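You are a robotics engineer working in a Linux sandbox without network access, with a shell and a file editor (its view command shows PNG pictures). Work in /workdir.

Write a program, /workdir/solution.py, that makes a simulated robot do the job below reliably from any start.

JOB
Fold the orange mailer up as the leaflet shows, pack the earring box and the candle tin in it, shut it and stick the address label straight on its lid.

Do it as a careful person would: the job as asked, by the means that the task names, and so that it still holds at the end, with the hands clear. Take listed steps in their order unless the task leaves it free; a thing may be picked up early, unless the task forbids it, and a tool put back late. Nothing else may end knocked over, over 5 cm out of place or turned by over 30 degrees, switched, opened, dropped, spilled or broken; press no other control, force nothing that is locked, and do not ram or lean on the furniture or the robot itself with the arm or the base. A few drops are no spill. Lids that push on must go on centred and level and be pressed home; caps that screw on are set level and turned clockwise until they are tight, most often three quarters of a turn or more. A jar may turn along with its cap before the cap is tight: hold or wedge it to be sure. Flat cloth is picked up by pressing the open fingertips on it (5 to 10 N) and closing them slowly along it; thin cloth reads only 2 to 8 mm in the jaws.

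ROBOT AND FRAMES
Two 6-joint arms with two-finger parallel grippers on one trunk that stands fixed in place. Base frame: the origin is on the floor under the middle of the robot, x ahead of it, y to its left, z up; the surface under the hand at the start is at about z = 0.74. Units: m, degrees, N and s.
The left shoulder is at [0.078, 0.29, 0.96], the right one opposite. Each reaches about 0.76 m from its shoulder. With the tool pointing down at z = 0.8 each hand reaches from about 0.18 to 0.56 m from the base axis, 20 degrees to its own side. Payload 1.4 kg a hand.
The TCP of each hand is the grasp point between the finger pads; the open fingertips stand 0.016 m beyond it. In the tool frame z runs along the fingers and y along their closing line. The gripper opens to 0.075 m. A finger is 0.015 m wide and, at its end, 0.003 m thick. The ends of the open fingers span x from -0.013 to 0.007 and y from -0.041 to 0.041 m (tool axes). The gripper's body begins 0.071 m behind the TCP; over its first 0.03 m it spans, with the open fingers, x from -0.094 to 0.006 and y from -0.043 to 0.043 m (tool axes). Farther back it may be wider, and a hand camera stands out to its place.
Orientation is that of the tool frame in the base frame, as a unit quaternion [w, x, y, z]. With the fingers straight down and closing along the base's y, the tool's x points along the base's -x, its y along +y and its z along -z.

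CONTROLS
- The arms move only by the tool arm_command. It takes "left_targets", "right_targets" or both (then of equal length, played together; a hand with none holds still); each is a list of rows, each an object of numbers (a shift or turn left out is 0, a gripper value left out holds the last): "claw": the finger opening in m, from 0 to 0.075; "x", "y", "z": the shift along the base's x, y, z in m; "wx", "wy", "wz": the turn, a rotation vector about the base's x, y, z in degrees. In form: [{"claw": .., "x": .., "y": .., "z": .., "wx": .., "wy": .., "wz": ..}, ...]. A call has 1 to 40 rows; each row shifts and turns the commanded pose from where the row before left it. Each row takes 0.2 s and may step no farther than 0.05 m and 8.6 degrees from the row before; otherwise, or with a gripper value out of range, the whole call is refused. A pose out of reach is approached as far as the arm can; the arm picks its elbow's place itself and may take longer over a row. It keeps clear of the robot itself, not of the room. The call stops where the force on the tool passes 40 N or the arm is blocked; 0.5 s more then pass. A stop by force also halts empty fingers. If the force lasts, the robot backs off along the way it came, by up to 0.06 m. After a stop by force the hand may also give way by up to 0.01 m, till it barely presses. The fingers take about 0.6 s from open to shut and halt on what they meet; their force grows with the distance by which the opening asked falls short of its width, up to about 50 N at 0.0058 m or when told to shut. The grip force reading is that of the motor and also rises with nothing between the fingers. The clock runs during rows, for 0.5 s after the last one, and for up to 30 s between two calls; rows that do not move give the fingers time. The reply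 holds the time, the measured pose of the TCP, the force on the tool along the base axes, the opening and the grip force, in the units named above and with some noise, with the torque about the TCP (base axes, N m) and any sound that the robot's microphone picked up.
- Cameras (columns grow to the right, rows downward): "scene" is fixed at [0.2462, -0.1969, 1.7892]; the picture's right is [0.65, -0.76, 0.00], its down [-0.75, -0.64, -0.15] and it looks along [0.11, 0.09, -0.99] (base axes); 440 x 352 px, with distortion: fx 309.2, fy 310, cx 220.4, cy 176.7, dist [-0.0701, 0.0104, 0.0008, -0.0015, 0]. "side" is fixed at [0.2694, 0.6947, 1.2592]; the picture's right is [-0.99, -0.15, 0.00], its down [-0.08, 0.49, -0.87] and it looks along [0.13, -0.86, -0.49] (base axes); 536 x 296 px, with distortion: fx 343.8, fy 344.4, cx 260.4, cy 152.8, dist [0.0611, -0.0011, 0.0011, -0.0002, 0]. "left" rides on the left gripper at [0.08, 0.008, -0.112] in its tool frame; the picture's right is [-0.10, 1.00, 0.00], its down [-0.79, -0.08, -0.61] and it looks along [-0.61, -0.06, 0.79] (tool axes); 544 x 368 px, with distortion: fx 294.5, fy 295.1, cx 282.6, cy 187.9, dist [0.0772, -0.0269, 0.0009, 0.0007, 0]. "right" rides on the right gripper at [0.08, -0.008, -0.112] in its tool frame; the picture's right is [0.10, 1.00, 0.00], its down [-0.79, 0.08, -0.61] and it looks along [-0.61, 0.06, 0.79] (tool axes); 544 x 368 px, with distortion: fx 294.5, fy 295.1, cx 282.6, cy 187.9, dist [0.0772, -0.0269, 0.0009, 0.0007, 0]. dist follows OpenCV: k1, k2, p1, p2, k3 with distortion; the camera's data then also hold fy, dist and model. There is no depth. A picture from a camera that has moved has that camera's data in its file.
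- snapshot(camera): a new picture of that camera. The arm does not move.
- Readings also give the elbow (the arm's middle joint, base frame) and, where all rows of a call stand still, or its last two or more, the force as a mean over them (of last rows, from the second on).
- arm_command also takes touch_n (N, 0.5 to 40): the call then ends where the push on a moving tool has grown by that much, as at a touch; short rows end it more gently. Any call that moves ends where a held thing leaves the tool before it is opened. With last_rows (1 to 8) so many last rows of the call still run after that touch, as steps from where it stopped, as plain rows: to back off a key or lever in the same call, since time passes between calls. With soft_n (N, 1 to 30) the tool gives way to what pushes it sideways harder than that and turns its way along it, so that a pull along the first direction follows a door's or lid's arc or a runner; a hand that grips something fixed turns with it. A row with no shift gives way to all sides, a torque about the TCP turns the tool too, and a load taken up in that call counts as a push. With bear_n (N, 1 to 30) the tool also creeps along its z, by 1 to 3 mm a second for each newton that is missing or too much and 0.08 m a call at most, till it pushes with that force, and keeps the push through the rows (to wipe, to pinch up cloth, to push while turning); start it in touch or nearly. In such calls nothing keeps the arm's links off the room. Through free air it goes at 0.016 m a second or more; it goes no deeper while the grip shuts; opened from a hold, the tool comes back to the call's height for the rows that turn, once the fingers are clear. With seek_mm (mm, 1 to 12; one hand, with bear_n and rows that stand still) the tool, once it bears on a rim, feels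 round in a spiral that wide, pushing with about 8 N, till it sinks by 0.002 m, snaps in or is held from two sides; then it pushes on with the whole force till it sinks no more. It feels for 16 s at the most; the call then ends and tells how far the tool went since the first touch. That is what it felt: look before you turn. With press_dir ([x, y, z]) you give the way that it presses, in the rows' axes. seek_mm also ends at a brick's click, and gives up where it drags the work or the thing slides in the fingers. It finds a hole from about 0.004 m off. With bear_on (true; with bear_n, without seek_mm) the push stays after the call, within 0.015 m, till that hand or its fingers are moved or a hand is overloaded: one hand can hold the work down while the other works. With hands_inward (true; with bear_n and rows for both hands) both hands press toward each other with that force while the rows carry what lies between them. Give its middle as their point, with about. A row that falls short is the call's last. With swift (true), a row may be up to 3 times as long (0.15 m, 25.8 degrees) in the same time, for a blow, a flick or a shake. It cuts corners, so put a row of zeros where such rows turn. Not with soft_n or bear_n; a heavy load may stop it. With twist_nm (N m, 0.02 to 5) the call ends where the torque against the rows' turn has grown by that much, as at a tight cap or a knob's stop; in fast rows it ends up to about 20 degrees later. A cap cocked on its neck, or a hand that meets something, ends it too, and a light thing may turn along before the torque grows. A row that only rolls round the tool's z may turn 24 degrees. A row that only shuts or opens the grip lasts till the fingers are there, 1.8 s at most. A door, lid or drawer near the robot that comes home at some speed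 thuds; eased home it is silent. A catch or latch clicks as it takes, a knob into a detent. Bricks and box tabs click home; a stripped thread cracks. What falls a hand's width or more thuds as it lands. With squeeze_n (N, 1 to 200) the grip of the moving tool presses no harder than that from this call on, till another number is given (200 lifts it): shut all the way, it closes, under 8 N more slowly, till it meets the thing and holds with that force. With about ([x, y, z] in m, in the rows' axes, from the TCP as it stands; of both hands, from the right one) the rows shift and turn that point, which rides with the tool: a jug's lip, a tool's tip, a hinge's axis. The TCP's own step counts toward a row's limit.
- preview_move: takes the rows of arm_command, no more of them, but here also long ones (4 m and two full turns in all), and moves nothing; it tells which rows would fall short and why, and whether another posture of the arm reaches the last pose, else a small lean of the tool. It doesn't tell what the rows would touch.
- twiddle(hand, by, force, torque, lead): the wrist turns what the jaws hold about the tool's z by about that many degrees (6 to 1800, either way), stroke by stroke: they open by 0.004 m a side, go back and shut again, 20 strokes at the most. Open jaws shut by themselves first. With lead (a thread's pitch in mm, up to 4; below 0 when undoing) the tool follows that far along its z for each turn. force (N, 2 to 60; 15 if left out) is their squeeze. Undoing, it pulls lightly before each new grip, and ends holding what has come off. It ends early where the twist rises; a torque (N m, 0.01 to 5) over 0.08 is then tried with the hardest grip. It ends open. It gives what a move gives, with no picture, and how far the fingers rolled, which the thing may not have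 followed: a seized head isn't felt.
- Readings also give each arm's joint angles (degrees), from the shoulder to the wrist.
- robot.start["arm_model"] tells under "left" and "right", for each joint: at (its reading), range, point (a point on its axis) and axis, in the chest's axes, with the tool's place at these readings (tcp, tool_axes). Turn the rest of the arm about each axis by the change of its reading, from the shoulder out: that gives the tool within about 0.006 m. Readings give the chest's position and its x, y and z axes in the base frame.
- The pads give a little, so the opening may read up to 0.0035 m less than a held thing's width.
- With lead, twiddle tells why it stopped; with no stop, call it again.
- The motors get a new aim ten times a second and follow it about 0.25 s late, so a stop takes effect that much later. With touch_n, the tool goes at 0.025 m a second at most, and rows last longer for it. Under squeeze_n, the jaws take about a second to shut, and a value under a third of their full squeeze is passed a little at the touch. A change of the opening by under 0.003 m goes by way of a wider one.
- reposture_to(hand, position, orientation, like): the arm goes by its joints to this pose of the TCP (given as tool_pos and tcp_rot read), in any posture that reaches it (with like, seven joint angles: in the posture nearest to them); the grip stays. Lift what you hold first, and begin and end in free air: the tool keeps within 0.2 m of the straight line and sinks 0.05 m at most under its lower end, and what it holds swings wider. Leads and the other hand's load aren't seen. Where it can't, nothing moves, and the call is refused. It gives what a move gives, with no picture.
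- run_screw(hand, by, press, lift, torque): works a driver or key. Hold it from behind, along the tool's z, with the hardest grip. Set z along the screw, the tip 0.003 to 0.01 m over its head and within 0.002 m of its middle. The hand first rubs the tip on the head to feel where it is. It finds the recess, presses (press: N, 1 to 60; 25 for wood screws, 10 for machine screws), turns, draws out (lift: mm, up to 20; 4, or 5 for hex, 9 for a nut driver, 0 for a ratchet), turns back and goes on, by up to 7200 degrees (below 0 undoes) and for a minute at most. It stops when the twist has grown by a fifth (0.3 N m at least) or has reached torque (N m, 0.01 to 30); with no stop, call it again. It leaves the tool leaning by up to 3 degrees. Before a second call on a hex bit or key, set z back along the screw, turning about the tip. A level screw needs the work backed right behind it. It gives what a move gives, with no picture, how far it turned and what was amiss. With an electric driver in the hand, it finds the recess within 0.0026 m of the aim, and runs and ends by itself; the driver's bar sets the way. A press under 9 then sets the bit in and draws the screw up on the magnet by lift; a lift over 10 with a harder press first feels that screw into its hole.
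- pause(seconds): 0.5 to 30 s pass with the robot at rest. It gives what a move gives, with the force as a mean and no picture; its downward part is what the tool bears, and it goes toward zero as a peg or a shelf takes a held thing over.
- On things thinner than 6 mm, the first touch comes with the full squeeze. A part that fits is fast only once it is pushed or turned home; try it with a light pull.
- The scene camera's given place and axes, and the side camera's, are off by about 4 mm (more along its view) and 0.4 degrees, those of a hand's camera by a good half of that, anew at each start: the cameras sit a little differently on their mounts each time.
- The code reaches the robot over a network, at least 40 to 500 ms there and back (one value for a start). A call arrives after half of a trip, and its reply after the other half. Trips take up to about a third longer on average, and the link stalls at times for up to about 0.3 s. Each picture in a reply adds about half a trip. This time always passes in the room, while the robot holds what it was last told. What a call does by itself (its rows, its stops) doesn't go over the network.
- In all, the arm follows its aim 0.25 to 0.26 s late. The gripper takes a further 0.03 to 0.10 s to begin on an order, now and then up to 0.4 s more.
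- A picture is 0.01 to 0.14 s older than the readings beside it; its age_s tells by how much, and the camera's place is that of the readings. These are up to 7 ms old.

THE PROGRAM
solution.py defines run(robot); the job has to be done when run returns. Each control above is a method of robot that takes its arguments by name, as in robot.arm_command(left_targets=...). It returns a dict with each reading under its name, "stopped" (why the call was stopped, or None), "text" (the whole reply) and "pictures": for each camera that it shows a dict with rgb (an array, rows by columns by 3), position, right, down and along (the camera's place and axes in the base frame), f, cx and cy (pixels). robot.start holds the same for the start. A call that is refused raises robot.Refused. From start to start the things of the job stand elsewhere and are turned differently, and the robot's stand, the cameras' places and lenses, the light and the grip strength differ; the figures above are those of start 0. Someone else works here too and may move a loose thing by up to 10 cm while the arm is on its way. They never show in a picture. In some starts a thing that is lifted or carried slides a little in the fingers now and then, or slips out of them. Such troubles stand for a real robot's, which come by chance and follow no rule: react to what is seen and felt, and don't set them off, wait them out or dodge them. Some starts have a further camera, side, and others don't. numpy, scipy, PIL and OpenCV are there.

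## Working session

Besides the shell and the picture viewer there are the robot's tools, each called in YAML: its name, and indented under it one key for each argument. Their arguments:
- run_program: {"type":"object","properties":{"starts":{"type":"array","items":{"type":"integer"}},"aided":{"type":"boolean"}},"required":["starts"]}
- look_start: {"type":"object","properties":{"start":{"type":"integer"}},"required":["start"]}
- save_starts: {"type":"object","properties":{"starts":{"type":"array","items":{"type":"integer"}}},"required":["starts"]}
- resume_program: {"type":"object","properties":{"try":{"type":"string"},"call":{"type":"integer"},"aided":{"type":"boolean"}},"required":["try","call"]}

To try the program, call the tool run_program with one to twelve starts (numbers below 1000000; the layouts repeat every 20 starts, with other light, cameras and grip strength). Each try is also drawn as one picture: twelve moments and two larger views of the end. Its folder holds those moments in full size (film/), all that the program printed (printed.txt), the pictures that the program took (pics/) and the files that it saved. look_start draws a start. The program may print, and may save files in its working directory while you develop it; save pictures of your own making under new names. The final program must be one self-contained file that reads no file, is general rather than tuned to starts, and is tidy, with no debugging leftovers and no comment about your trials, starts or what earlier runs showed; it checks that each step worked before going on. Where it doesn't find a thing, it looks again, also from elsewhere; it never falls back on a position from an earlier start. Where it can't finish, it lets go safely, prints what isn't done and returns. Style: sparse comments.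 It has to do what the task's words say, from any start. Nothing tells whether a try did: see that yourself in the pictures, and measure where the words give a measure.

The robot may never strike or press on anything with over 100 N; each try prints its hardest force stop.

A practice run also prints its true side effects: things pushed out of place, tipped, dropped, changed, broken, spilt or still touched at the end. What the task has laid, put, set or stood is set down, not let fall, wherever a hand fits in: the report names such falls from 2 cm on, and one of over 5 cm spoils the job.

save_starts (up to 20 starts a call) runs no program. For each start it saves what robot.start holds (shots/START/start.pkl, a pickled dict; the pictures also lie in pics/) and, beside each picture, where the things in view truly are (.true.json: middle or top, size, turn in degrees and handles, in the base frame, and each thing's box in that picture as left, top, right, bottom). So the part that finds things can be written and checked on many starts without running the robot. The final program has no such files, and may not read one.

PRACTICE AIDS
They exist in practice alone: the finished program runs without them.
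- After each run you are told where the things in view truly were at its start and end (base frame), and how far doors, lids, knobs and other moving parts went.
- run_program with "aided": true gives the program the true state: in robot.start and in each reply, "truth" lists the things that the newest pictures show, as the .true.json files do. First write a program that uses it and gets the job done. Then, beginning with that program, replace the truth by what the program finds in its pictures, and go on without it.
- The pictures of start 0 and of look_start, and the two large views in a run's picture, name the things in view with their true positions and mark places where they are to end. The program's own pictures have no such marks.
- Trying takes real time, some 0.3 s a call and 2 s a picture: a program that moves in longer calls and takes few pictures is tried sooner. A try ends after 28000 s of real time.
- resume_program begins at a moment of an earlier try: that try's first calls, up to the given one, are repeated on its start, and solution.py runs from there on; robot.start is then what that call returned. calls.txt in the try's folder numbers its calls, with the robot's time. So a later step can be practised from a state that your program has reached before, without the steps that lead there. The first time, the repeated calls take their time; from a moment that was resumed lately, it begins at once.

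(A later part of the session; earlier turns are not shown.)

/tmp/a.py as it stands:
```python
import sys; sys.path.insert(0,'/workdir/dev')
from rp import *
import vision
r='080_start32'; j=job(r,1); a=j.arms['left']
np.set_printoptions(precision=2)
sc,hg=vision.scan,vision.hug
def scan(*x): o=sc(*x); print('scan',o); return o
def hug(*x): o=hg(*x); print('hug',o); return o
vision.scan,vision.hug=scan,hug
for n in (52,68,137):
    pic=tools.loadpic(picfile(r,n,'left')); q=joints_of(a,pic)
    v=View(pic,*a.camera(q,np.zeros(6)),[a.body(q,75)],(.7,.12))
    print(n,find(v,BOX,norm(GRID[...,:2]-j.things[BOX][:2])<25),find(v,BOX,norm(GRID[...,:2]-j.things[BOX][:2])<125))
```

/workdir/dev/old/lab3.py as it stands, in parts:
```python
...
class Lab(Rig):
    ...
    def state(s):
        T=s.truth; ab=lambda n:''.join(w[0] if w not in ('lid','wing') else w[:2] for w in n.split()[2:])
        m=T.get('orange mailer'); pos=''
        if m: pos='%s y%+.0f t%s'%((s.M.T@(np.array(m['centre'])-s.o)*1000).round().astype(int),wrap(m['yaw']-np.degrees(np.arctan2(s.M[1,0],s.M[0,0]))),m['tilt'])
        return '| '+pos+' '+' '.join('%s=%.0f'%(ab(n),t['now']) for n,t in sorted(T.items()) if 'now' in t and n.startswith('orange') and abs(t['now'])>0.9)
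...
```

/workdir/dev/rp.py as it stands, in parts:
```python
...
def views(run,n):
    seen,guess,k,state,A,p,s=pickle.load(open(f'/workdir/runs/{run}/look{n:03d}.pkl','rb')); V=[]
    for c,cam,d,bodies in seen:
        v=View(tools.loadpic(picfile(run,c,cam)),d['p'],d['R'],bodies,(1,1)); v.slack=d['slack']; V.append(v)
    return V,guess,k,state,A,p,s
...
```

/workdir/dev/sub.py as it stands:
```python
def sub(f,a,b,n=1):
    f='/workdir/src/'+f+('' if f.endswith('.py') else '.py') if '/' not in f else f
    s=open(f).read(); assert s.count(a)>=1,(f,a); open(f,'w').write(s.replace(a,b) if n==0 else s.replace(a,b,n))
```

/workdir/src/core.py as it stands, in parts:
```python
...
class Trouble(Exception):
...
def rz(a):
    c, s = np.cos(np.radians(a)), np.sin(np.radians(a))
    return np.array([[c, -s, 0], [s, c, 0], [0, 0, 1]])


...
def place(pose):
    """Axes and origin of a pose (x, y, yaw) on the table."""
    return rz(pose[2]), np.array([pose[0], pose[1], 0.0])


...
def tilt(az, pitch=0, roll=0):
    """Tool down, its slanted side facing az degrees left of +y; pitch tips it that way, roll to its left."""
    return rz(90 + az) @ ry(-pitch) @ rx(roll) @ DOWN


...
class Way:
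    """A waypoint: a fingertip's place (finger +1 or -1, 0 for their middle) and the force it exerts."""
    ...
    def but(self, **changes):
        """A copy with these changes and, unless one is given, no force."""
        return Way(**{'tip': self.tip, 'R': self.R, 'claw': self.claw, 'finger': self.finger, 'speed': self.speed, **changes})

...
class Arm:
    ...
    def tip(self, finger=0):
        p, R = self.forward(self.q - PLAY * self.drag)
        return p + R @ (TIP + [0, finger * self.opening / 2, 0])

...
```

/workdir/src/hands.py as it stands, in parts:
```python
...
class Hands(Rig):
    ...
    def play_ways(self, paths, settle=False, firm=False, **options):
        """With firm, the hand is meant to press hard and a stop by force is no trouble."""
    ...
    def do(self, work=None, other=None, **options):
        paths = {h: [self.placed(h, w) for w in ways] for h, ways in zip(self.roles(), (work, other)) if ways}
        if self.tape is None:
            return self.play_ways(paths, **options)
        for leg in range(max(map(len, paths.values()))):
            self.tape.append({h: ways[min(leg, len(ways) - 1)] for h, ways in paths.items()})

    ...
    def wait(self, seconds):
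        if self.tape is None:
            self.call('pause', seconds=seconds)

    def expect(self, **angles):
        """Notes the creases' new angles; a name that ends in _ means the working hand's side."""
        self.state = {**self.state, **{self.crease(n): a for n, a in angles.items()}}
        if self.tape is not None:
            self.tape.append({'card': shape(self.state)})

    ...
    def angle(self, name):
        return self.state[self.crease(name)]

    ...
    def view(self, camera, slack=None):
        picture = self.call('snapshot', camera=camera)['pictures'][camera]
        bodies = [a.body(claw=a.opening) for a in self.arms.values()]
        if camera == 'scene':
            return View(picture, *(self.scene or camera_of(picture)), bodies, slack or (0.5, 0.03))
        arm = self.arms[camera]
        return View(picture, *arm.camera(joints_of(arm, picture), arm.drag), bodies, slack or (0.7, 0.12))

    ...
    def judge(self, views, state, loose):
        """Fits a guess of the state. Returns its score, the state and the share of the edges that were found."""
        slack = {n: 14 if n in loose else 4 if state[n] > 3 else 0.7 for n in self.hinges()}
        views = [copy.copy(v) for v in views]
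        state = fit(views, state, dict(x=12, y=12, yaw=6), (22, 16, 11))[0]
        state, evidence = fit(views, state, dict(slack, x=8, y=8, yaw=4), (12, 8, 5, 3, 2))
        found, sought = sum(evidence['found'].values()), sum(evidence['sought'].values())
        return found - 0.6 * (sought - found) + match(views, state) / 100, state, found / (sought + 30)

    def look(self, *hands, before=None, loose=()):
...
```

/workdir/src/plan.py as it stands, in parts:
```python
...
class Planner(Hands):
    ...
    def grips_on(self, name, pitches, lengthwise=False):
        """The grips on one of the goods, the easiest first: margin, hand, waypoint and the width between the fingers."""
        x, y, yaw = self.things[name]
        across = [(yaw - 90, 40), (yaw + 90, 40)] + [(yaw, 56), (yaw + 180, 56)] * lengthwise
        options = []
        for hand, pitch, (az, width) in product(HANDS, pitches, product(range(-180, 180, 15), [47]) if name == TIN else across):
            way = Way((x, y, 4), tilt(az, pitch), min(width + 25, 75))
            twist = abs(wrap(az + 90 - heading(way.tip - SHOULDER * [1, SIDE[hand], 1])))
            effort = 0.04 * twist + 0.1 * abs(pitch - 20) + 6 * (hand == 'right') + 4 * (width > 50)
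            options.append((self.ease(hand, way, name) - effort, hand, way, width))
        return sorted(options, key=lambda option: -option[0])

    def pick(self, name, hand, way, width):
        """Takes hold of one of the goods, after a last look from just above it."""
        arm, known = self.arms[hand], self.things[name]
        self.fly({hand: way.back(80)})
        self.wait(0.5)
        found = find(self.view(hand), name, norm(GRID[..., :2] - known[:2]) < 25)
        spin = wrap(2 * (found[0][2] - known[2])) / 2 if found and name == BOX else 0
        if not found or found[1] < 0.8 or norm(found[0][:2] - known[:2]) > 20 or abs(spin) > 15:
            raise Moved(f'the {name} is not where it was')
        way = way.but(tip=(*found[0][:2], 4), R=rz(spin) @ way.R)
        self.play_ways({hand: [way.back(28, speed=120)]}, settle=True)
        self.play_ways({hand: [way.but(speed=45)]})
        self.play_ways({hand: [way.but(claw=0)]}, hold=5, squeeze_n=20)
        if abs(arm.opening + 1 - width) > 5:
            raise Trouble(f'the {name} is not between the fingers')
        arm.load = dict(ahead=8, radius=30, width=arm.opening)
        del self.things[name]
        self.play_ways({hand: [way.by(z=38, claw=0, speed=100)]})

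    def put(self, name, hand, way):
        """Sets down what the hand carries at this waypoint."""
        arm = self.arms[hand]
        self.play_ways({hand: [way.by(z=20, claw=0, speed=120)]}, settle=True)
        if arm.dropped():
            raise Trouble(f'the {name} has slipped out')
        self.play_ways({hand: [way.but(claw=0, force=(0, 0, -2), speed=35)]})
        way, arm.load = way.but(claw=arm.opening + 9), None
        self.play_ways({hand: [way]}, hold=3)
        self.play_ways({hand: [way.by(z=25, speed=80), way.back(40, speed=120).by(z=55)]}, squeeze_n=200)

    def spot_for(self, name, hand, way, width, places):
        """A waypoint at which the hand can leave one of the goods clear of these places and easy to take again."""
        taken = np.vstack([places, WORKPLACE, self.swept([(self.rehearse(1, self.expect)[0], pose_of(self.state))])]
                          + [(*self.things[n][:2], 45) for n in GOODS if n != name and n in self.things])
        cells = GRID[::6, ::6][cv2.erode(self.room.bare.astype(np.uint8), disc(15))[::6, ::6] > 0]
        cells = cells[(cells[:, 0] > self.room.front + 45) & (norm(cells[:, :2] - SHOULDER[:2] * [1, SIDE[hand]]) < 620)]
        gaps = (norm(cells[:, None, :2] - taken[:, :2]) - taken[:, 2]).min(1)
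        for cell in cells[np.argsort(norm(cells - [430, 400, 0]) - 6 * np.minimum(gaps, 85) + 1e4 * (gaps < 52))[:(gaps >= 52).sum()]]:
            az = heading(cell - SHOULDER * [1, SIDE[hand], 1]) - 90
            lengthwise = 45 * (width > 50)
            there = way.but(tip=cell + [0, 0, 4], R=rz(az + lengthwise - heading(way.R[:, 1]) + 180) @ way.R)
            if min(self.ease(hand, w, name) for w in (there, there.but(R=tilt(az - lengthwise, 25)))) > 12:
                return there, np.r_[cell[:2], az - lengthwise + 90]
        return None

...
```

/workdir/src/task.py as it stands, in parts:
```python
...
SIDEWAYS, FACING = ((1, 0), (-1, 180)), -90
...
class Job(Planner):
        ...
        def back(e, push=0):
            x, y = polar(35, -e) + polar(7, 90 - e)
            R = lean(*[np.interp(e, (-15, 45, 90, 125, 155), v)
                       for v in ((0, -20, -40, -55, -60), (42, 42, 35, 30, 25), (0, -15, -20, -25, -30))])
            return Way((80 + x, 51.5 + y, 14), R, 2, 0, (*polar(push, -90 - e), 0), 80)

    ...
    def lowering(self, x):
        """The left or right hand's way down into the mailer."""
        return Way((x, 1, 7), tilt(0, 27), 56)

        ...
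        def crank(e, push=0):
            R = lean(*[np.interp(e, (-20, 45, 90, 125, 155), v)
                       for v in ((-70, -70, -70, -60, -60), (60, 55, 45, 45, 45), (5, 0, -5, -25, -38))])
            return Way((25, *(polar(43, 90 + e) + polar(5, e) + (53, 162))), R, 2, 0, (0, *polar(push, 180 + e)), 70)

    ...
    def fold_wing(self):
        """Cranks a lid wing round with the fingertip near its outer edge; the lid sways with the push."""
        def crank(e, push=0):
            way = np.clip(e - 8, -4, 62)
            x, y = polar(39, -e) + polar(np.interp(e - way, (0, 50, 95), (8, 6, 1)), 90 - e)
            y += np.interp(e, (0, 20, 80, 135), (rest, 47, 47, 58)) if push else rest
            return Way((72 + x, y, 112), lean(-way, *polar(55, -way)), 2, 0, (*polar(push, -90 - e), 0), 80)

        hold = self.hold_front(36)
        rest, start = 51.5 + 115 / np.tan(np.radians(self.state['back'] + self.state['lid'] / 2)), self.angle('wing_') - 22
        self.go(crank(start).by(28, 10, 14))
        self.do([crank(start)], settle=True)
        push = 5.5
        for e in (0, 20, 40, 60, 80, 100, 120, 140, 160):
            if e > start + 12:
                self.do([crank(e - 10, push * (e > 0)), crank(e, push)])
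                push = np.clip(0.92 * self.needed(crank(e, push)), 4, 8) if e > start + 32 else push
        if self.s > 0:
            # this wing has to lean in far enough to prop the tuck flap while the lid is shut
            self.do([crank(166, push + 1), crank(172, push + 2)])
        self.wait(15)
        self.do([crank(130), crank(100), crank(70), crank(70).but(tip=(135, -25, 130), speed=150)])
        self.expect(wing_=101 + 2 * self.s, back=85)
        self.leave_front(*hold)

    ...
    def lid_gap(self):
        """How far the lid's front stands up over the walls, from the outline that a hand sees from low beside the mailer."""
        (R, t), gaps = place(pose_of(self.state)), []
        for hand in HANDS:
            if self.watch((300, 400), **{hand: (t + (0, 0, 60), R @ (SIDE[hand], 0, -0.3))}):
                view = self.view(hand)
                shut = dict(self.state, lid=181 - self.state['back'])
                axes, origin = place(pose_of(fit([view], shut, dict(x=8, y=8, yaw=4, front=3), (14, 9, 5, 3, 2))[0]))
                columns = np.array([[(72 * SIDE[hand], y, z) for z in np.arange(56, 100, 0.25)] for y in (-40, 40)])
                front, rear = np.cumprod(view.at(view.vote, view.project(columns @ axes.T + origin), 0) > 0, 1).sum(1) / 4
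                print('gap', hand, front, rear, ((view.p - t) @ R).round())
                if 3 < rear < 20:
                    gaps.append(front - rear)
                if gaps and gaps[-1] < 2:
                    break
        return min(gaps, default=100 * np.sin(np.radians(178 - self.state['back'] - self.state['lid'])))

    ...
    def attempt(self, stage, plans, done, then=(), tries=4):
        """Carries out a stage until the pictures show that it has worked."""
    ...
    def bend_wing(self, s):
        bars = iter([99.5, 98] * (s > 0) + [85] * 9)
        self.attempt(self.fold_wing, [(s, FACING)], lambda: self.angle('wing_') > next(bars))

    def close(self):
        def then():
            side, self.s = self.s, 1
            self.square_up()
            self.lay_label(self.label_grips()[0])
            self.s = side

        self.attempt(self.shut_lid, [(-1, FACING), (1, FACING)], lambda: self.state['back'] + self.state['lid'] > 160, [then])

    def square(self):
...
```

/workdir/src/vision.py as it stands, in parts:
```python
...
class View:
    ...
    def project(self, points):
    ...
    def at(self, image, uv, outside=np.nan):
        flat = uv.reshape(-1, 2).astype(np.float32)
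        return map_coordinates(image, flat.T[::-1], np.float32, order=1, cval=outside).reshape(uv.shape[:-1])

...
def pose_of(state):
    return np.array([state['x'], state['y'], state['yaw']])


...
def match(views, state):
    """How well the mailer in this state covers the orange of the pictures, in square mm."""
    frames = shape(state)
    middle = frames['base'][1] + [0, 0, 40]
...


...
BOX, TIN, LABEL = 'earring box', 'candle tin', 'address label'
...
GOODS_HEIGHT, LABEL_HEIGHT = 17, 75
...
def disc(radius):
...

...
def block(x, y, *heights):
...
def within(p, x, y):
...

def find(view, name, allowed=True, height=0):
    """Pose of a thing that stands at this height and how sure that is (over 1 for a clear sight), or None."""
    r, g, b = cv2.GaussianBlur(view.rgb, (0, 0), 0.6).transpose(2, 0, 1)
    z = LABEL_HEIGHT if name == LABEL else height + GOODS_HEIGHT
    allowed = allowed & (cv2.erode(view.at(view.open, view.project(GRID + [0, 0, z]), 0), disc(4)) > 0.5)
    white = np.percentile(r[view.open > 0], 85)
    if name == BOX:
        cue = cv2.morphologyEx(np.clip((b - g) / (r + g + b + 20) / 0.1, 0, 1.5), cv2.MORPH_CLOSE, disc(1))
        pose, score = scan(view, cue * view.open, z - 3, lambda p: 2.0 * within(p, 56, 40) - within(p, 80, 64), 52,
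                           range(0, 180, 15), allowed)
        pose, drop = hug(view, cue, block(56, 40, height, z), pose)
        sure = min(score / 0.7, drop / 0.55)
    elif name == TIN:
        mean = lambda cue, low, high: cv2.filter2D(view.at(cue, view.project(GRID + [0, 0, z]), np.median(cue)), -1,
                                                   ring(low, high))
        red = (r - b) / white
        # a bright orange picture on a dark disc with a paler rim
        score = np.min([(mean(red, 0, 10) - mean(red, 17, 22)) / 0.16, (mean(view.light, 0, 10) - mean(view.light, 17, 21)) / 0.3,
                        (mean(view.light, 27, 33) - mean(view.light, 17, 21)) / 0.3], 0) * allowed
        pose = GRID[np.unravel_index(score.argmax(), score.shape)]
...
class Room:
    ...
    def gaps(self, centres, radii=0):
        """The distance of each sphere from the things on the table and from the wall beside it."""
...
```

```bash
cd /workdir; cat > /tmp/e.py <<'EOF'
import sys; sys.path.insert(0,'dev')
from sub import sub
sub('vision',"""        cue = cv2.morphologyEx(np.clip((b - g) / (r + g + b + 20) / 0.1, 0, 1.5), cv2.MORPH_CLOSE, disc(1))
        pose, score = scan(view, cue * view.open, z - 3, lambda p: 2.0 * within(p, 56, 40) - within(p, 80, 64), 52,
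                           range(0, 180, 15), allowed)
        pose, drop = hug(view, cue, block(56, 40, height, z), pose)
""","""        cue = purple(view)
        pose, score = scan(view, cue * view.open, z - 7, lambda p: 2.0 * within(p, 56, 40) - within(p, 80, 64), 52,
                           range(0, 180, 15), allowed)
        pose, drop = max((hug(view, cue, block(56, 40, 0, z), pose + (*shift, 0))
                          for shift in ((0, 0), (7, 0), (-7, 0), (0, 7), (0, -7))), key=second)
""")
sub('vision',"""def find(view, name, allowed=True, height=0):
    \"\"\"Pose of a thing that stands at this height and how sure that is (over 1 for a clear sight), or None.\"\"\"
    r, g, b = cv2.GaussianBlur(view.rgb, (0, 0), 0.6).transpose(2, 0, 1)
    z = LABEL_HEIGHT if name == LABEL else height + GOODS_HEIGHT
""","""def purple(view):
    r, g, b = cv2.GaussianBlur(view.rgb, (0, 0), 0.6).transpose(2, 0, 1)
    return cv2.morphologyEx(np.clip((b - g) / (r + g + b + 20) / 0.1, 0, 1.5), cv2.MORPH_CLOSE, disc(1))


def shows_goods(view, state):
    \"\"\"Whether the earring box can be seen inside the mailer.\"\"\"
    R, t = place(pose_of(state))
    floor = np.array(list(product(range(-70, 71, 4), range(-48, 49, 4), [GOODS_HEIGHT]))) @ R.T + t
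    return (view.at(purple(view) * view.open, view.project(floor), 0) > 0.7).sum() > 25


def find(view, name, allowed=True):
    \"\"\"Pose of a thing on the table and how sure that is (over 1 for a clear sight), or None.\"\"\"
    r, g, b = cv2.GaussianBlur(view.rgb, (0, 0), 0.6).transpose(2, 0, 1)
    z = LABEL_HEIGHT if name == LABEL else GOODS_HEIGHT
""")
sub('hands',"""        return found - 0.6 * (sought - found) + match(views, state) / 100, state, found / (sought + 30)
""","""        if state['lid'] > 60 and any(shows_goods(view, state) for view in views):
            found = 0
        return found - 0.6 * (sought - found) + match(views, state) / 100, state, found / (sought + 30)
""")
sub('plan',"""        way = way.but(tip=(*found[0][:2], 4), R=rz(spin) @ way.R)
        self.play_ways({hand: [way.back(28, speed=120)]}, settle=True)
        self.play_ways({hand: [way.but(speed=45)]})
        self.play_ways({hand: [way.but(claw=0)]}, hold=5, squeeze_n=20)
""","""        way = way.but(tip=(*found[0][:2], way.tip[2]), R=rz(spin) @ way.R)
        self.play_ways({hand: [way.back(28, speed=120)]}, settle=True)
        self.play_ways({hand: [way.back(8, speed=50), way.but(speed=20)]}, firm=True)
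        self.play_ways({hand: [way.but(claw=0)]}, hold=5, squeeze_n=20, firm=True)
""")
sub('plan',"way = Way((x, y, 4), tilt(az, pitch)","way = Way((x, y, 5), tilt(az, pitch)")
sub('plan',"tip=cell + [0, 0, 4]","tip=cell + [0, 0, 5]")
sub('plan',"""        self.play_ways({hand: [way.but(claw=0, force=(0, 0, -2), speed=35)]})
""","""        self.play_ways({hand: [way.but(claw=0, force=(0, 0, -2), speed=30)]}, firm=True)
""")
sub('task',"Way((x, 1, 7), tilt(0, 27), 56)","Way((x, 1, 8), tilt(0, 27), 56)")
sub('task',"""            y += np.interp(e, (0, 20, 80, 135), (rest, 47, 47, 58)) if push else rest
            return Way((72 + x, y, 112), lean""","""            y += np.interp(e, (0, 20, 80, 135), (rest, 47, 47, 58)) if push and start < 40 else rest
            return Way((72 + x, y, np.interp(e, (100, 160), (112, 106))), lean""")
sub('task',"""        if self.s > 0:
            # this wing has to lean in far enough to prop the tuck flap while the lid is shut
            self.do([crank(166, push + 1), crank(172, push + 2)])
        self.wait(15)
        self.do([crank(130), crank(100), crank(70), crank(70).but(tip=(135, -25, 130), speed=150)])
        self.expect(wing_=101 + 2 * self.s, back=85)
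""","""        prop = self.s > 0 or self.state['wing+'] < 101
        if prop:
            # one wing has to lean in far enough to prop the tuck flap while the lid is shut
            self.do([crank(166, push + 1.2), crank(172, push + 2.8)])
        self.wait(15)
        self.do([crank(130), crank(100), crank(70), crank(70).but(tip=(135, -25, 130), speed=150)])
        self.expect(wing_=103 if prop else 97, back=85)
""")
sub('task',"""        bars = iter([99.5, 98] * (s > 0) + [85] * 9)
        self.attempt(self.fold_wing, [(s, FACING)], lambda: self.angle('wing_') > next(bars))
""","""        self.attempt(self.fold_wing, [(s, FACING)], lambda: self.angle('wing_') > 89)
""")
sub('task',"""        self.attempt(self.shut_lid, [(-1, FACING), (1, FACING)], lambda: self.state['back'] + self.state['lid'] > 160, [then])
""","""        for failures in range(4):
            for s, name in ((1, 'wing+'), (-1, 'wing-')):
                if self.state['lid'] < 25 and (self.state[name] < 88 or failures and self.state[name] < 99):
                    self.bend_wing(s)
            self.attempt(self.shut_lid, [(-1, FACING), (1, FACING)], lambda: True, [then])
            if self.state['back'] + self.state['lid'] > 160:
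                return
        raise Trouble('the lid has not shut')
""")
sub('task',"""                if 3 < rear < 20:
                    gaps.append(front - rear)
""","""                if rear > 3:
                    gaps.append(max(front - rear, rear - 16))
""")
EOF
python /tmp/e.py; grep -n "height" src/*.py | head; python /tmp/a.py | grep -v "^scan\|^hug"; cat > /tmp/b.py <<'EOF'
import sys; sys.path.insert(0,'/workdir/dev')
from rp import *
import vision
for r in ('080_start56','080_start31','080_start45','079_start29','079_start27','079_start54','079_start44'):
  o=[]
  for f in sorted(glob.glob(f'/workdir/runs/{r}/look*.pkl'))[-14:]:
    n=int(f[-7:-4]); V,guess,k,state,A,p,s=views(r,n)
    R,t=place(pose_of(state)); floor=np.array(list(product(range(-70,71,4),range(-48,49,4),[17])))@R.T+t
    o.append('L%d/%s:%d'%(state['lid'],round(A.get('lid',-1)),max((v.at(purple(v)*v.open,v.project(floor),0)>.7).sum() for v in V)))
  print(r,*o)
EOF
python /tmp/b.py
```

```text
src/vision.py:295:def block(x, y, *heights):
src/vision.py:296:    return np.array([(i * x / 2, j * y / 2, z) for z in heights for i, j in ((-1, -1), (1, -1), (1, 1), (-1, 1))])
src/vision.py:304:    """The pose at which the cue, seen from above at height z, best follows the pattern (+1 high, -1 low)."""
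52 (array([270.8, 220.6,  23.4]), np.float32(1.5482327)) (array([270.8, 220.6,  23.4]), np.float32(1.5482327))
68 (array([271.3, 221.6,  23.7]), np.float32(1.5540185)) (array([271.3, 221.6,  23.7]), np.float32(1.5540185))
137 (array([271.5, 220.8,  23.7]), np.float32(1.5421673)) (array([271.5, 220.8,  23.7]), np.float32(1.5421673))
080_start56 L0/-1:193 L0/-1:129 L0/-1:161 L101/11:173 L101/9:77 L91/7:186 L91/12:0 L91/10:119 L91/9:163 L91/9:178 L90/9:176 L89/9:185 L89/9:185 L89/9:182
080_start31 L0/0:232 L0/-1:204 L0/-2:144 L0/-1:154 L0/-1:126 L0/-1:47 L78/78:0 L84/95:0 L89/95:0 L86/91:0 L87/91:0 L88/91:0 L88/91:0 L86/91:0
080_start45 L0/-1:106 L0/-1:174 L0/-1:185 L0/-1:112 L0/-1:190 L0/-1:134 L0/-1:118 L79/79:5 L93/94:0 L91/94:0 L91/91:0 L86/91:0 L89/91:0 L91/91:0
079_start29 L0/0:0 L0/0:183 L0/-1:187 L0/-1:132 L0/-1:63 L73/75:8 L83/84:0 L81/84:0 L87/91:0 L89/-1:0 L89/-1:0 L87/91:0 L87/91:0 L91/91:0
079_start27 L1/-1:174 L0/-2:190 L0/-2:150 L0/-1:179 L0/-1:148 L0/-1:148 L78/78:2 L82/94:0 L82/94:0 L91/91:0 L91/91:0 L91/91:0 L91/91:0 L91/91:0
079_start54 L0/-1:176 L0/-1:189 L0/-2:134 L0/-1:184 L0/-1:158 L0/-1:160 L76/76:0 L83/93:0 L84/93:0 L91/91:0 L93/91:0 L93/91:0 L93/91:0 L92/91:0
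079_start44 L0/0:188 L0/-1:189 L0/-1:120 L0/-1:164 L0/-1:145 L0/-1:141 L71/71:3 L94/92:0 L94/92:0 L90/91:0 L90/91:0 L90/91:0 L90/91:0 L91/91:0
```

```bash
cd /workdir && wc -l src/*.py && for i in 0 12; do (OMP_NUM_THREADS=1 timeout 300 python dev/mock.py $i $((i+4)) 2>&1 | tail -8) & done; wait
```

```text
    59 src/card.py
   499 src/core.py
   347 src/hands.py
   310 src/plan.py
   605 src/task.py
   469 src/vision.py
  2289 total
0 front 207 pps30 30 30 s24 24 s30 25 30 30 30 p30 p22 30 17 s19 19 23  | t 829 calls 336 pics 106 cpu 15 bad 0
4 front 327 ppss30 30 30 s24 24 28 26 30 30 30 p30 p21 29 25 s19 19 29  | t 822 calls 336 pics 107 cpu 15 bad 0
12 front 216 ps30 30 30 s24 24 28 26 30 30 p30 p30 p21 29 25 s16 16 17  | t 809 calls 329 pics 102 cpu 16 bad 0
16 front 168 ss17 21 17 s19 s24 s11 s30 30 30 30 p30 ps30 30 s30 s18 18 20  | t 877 calls 360 pics 125 cpu 22 bad 0
```

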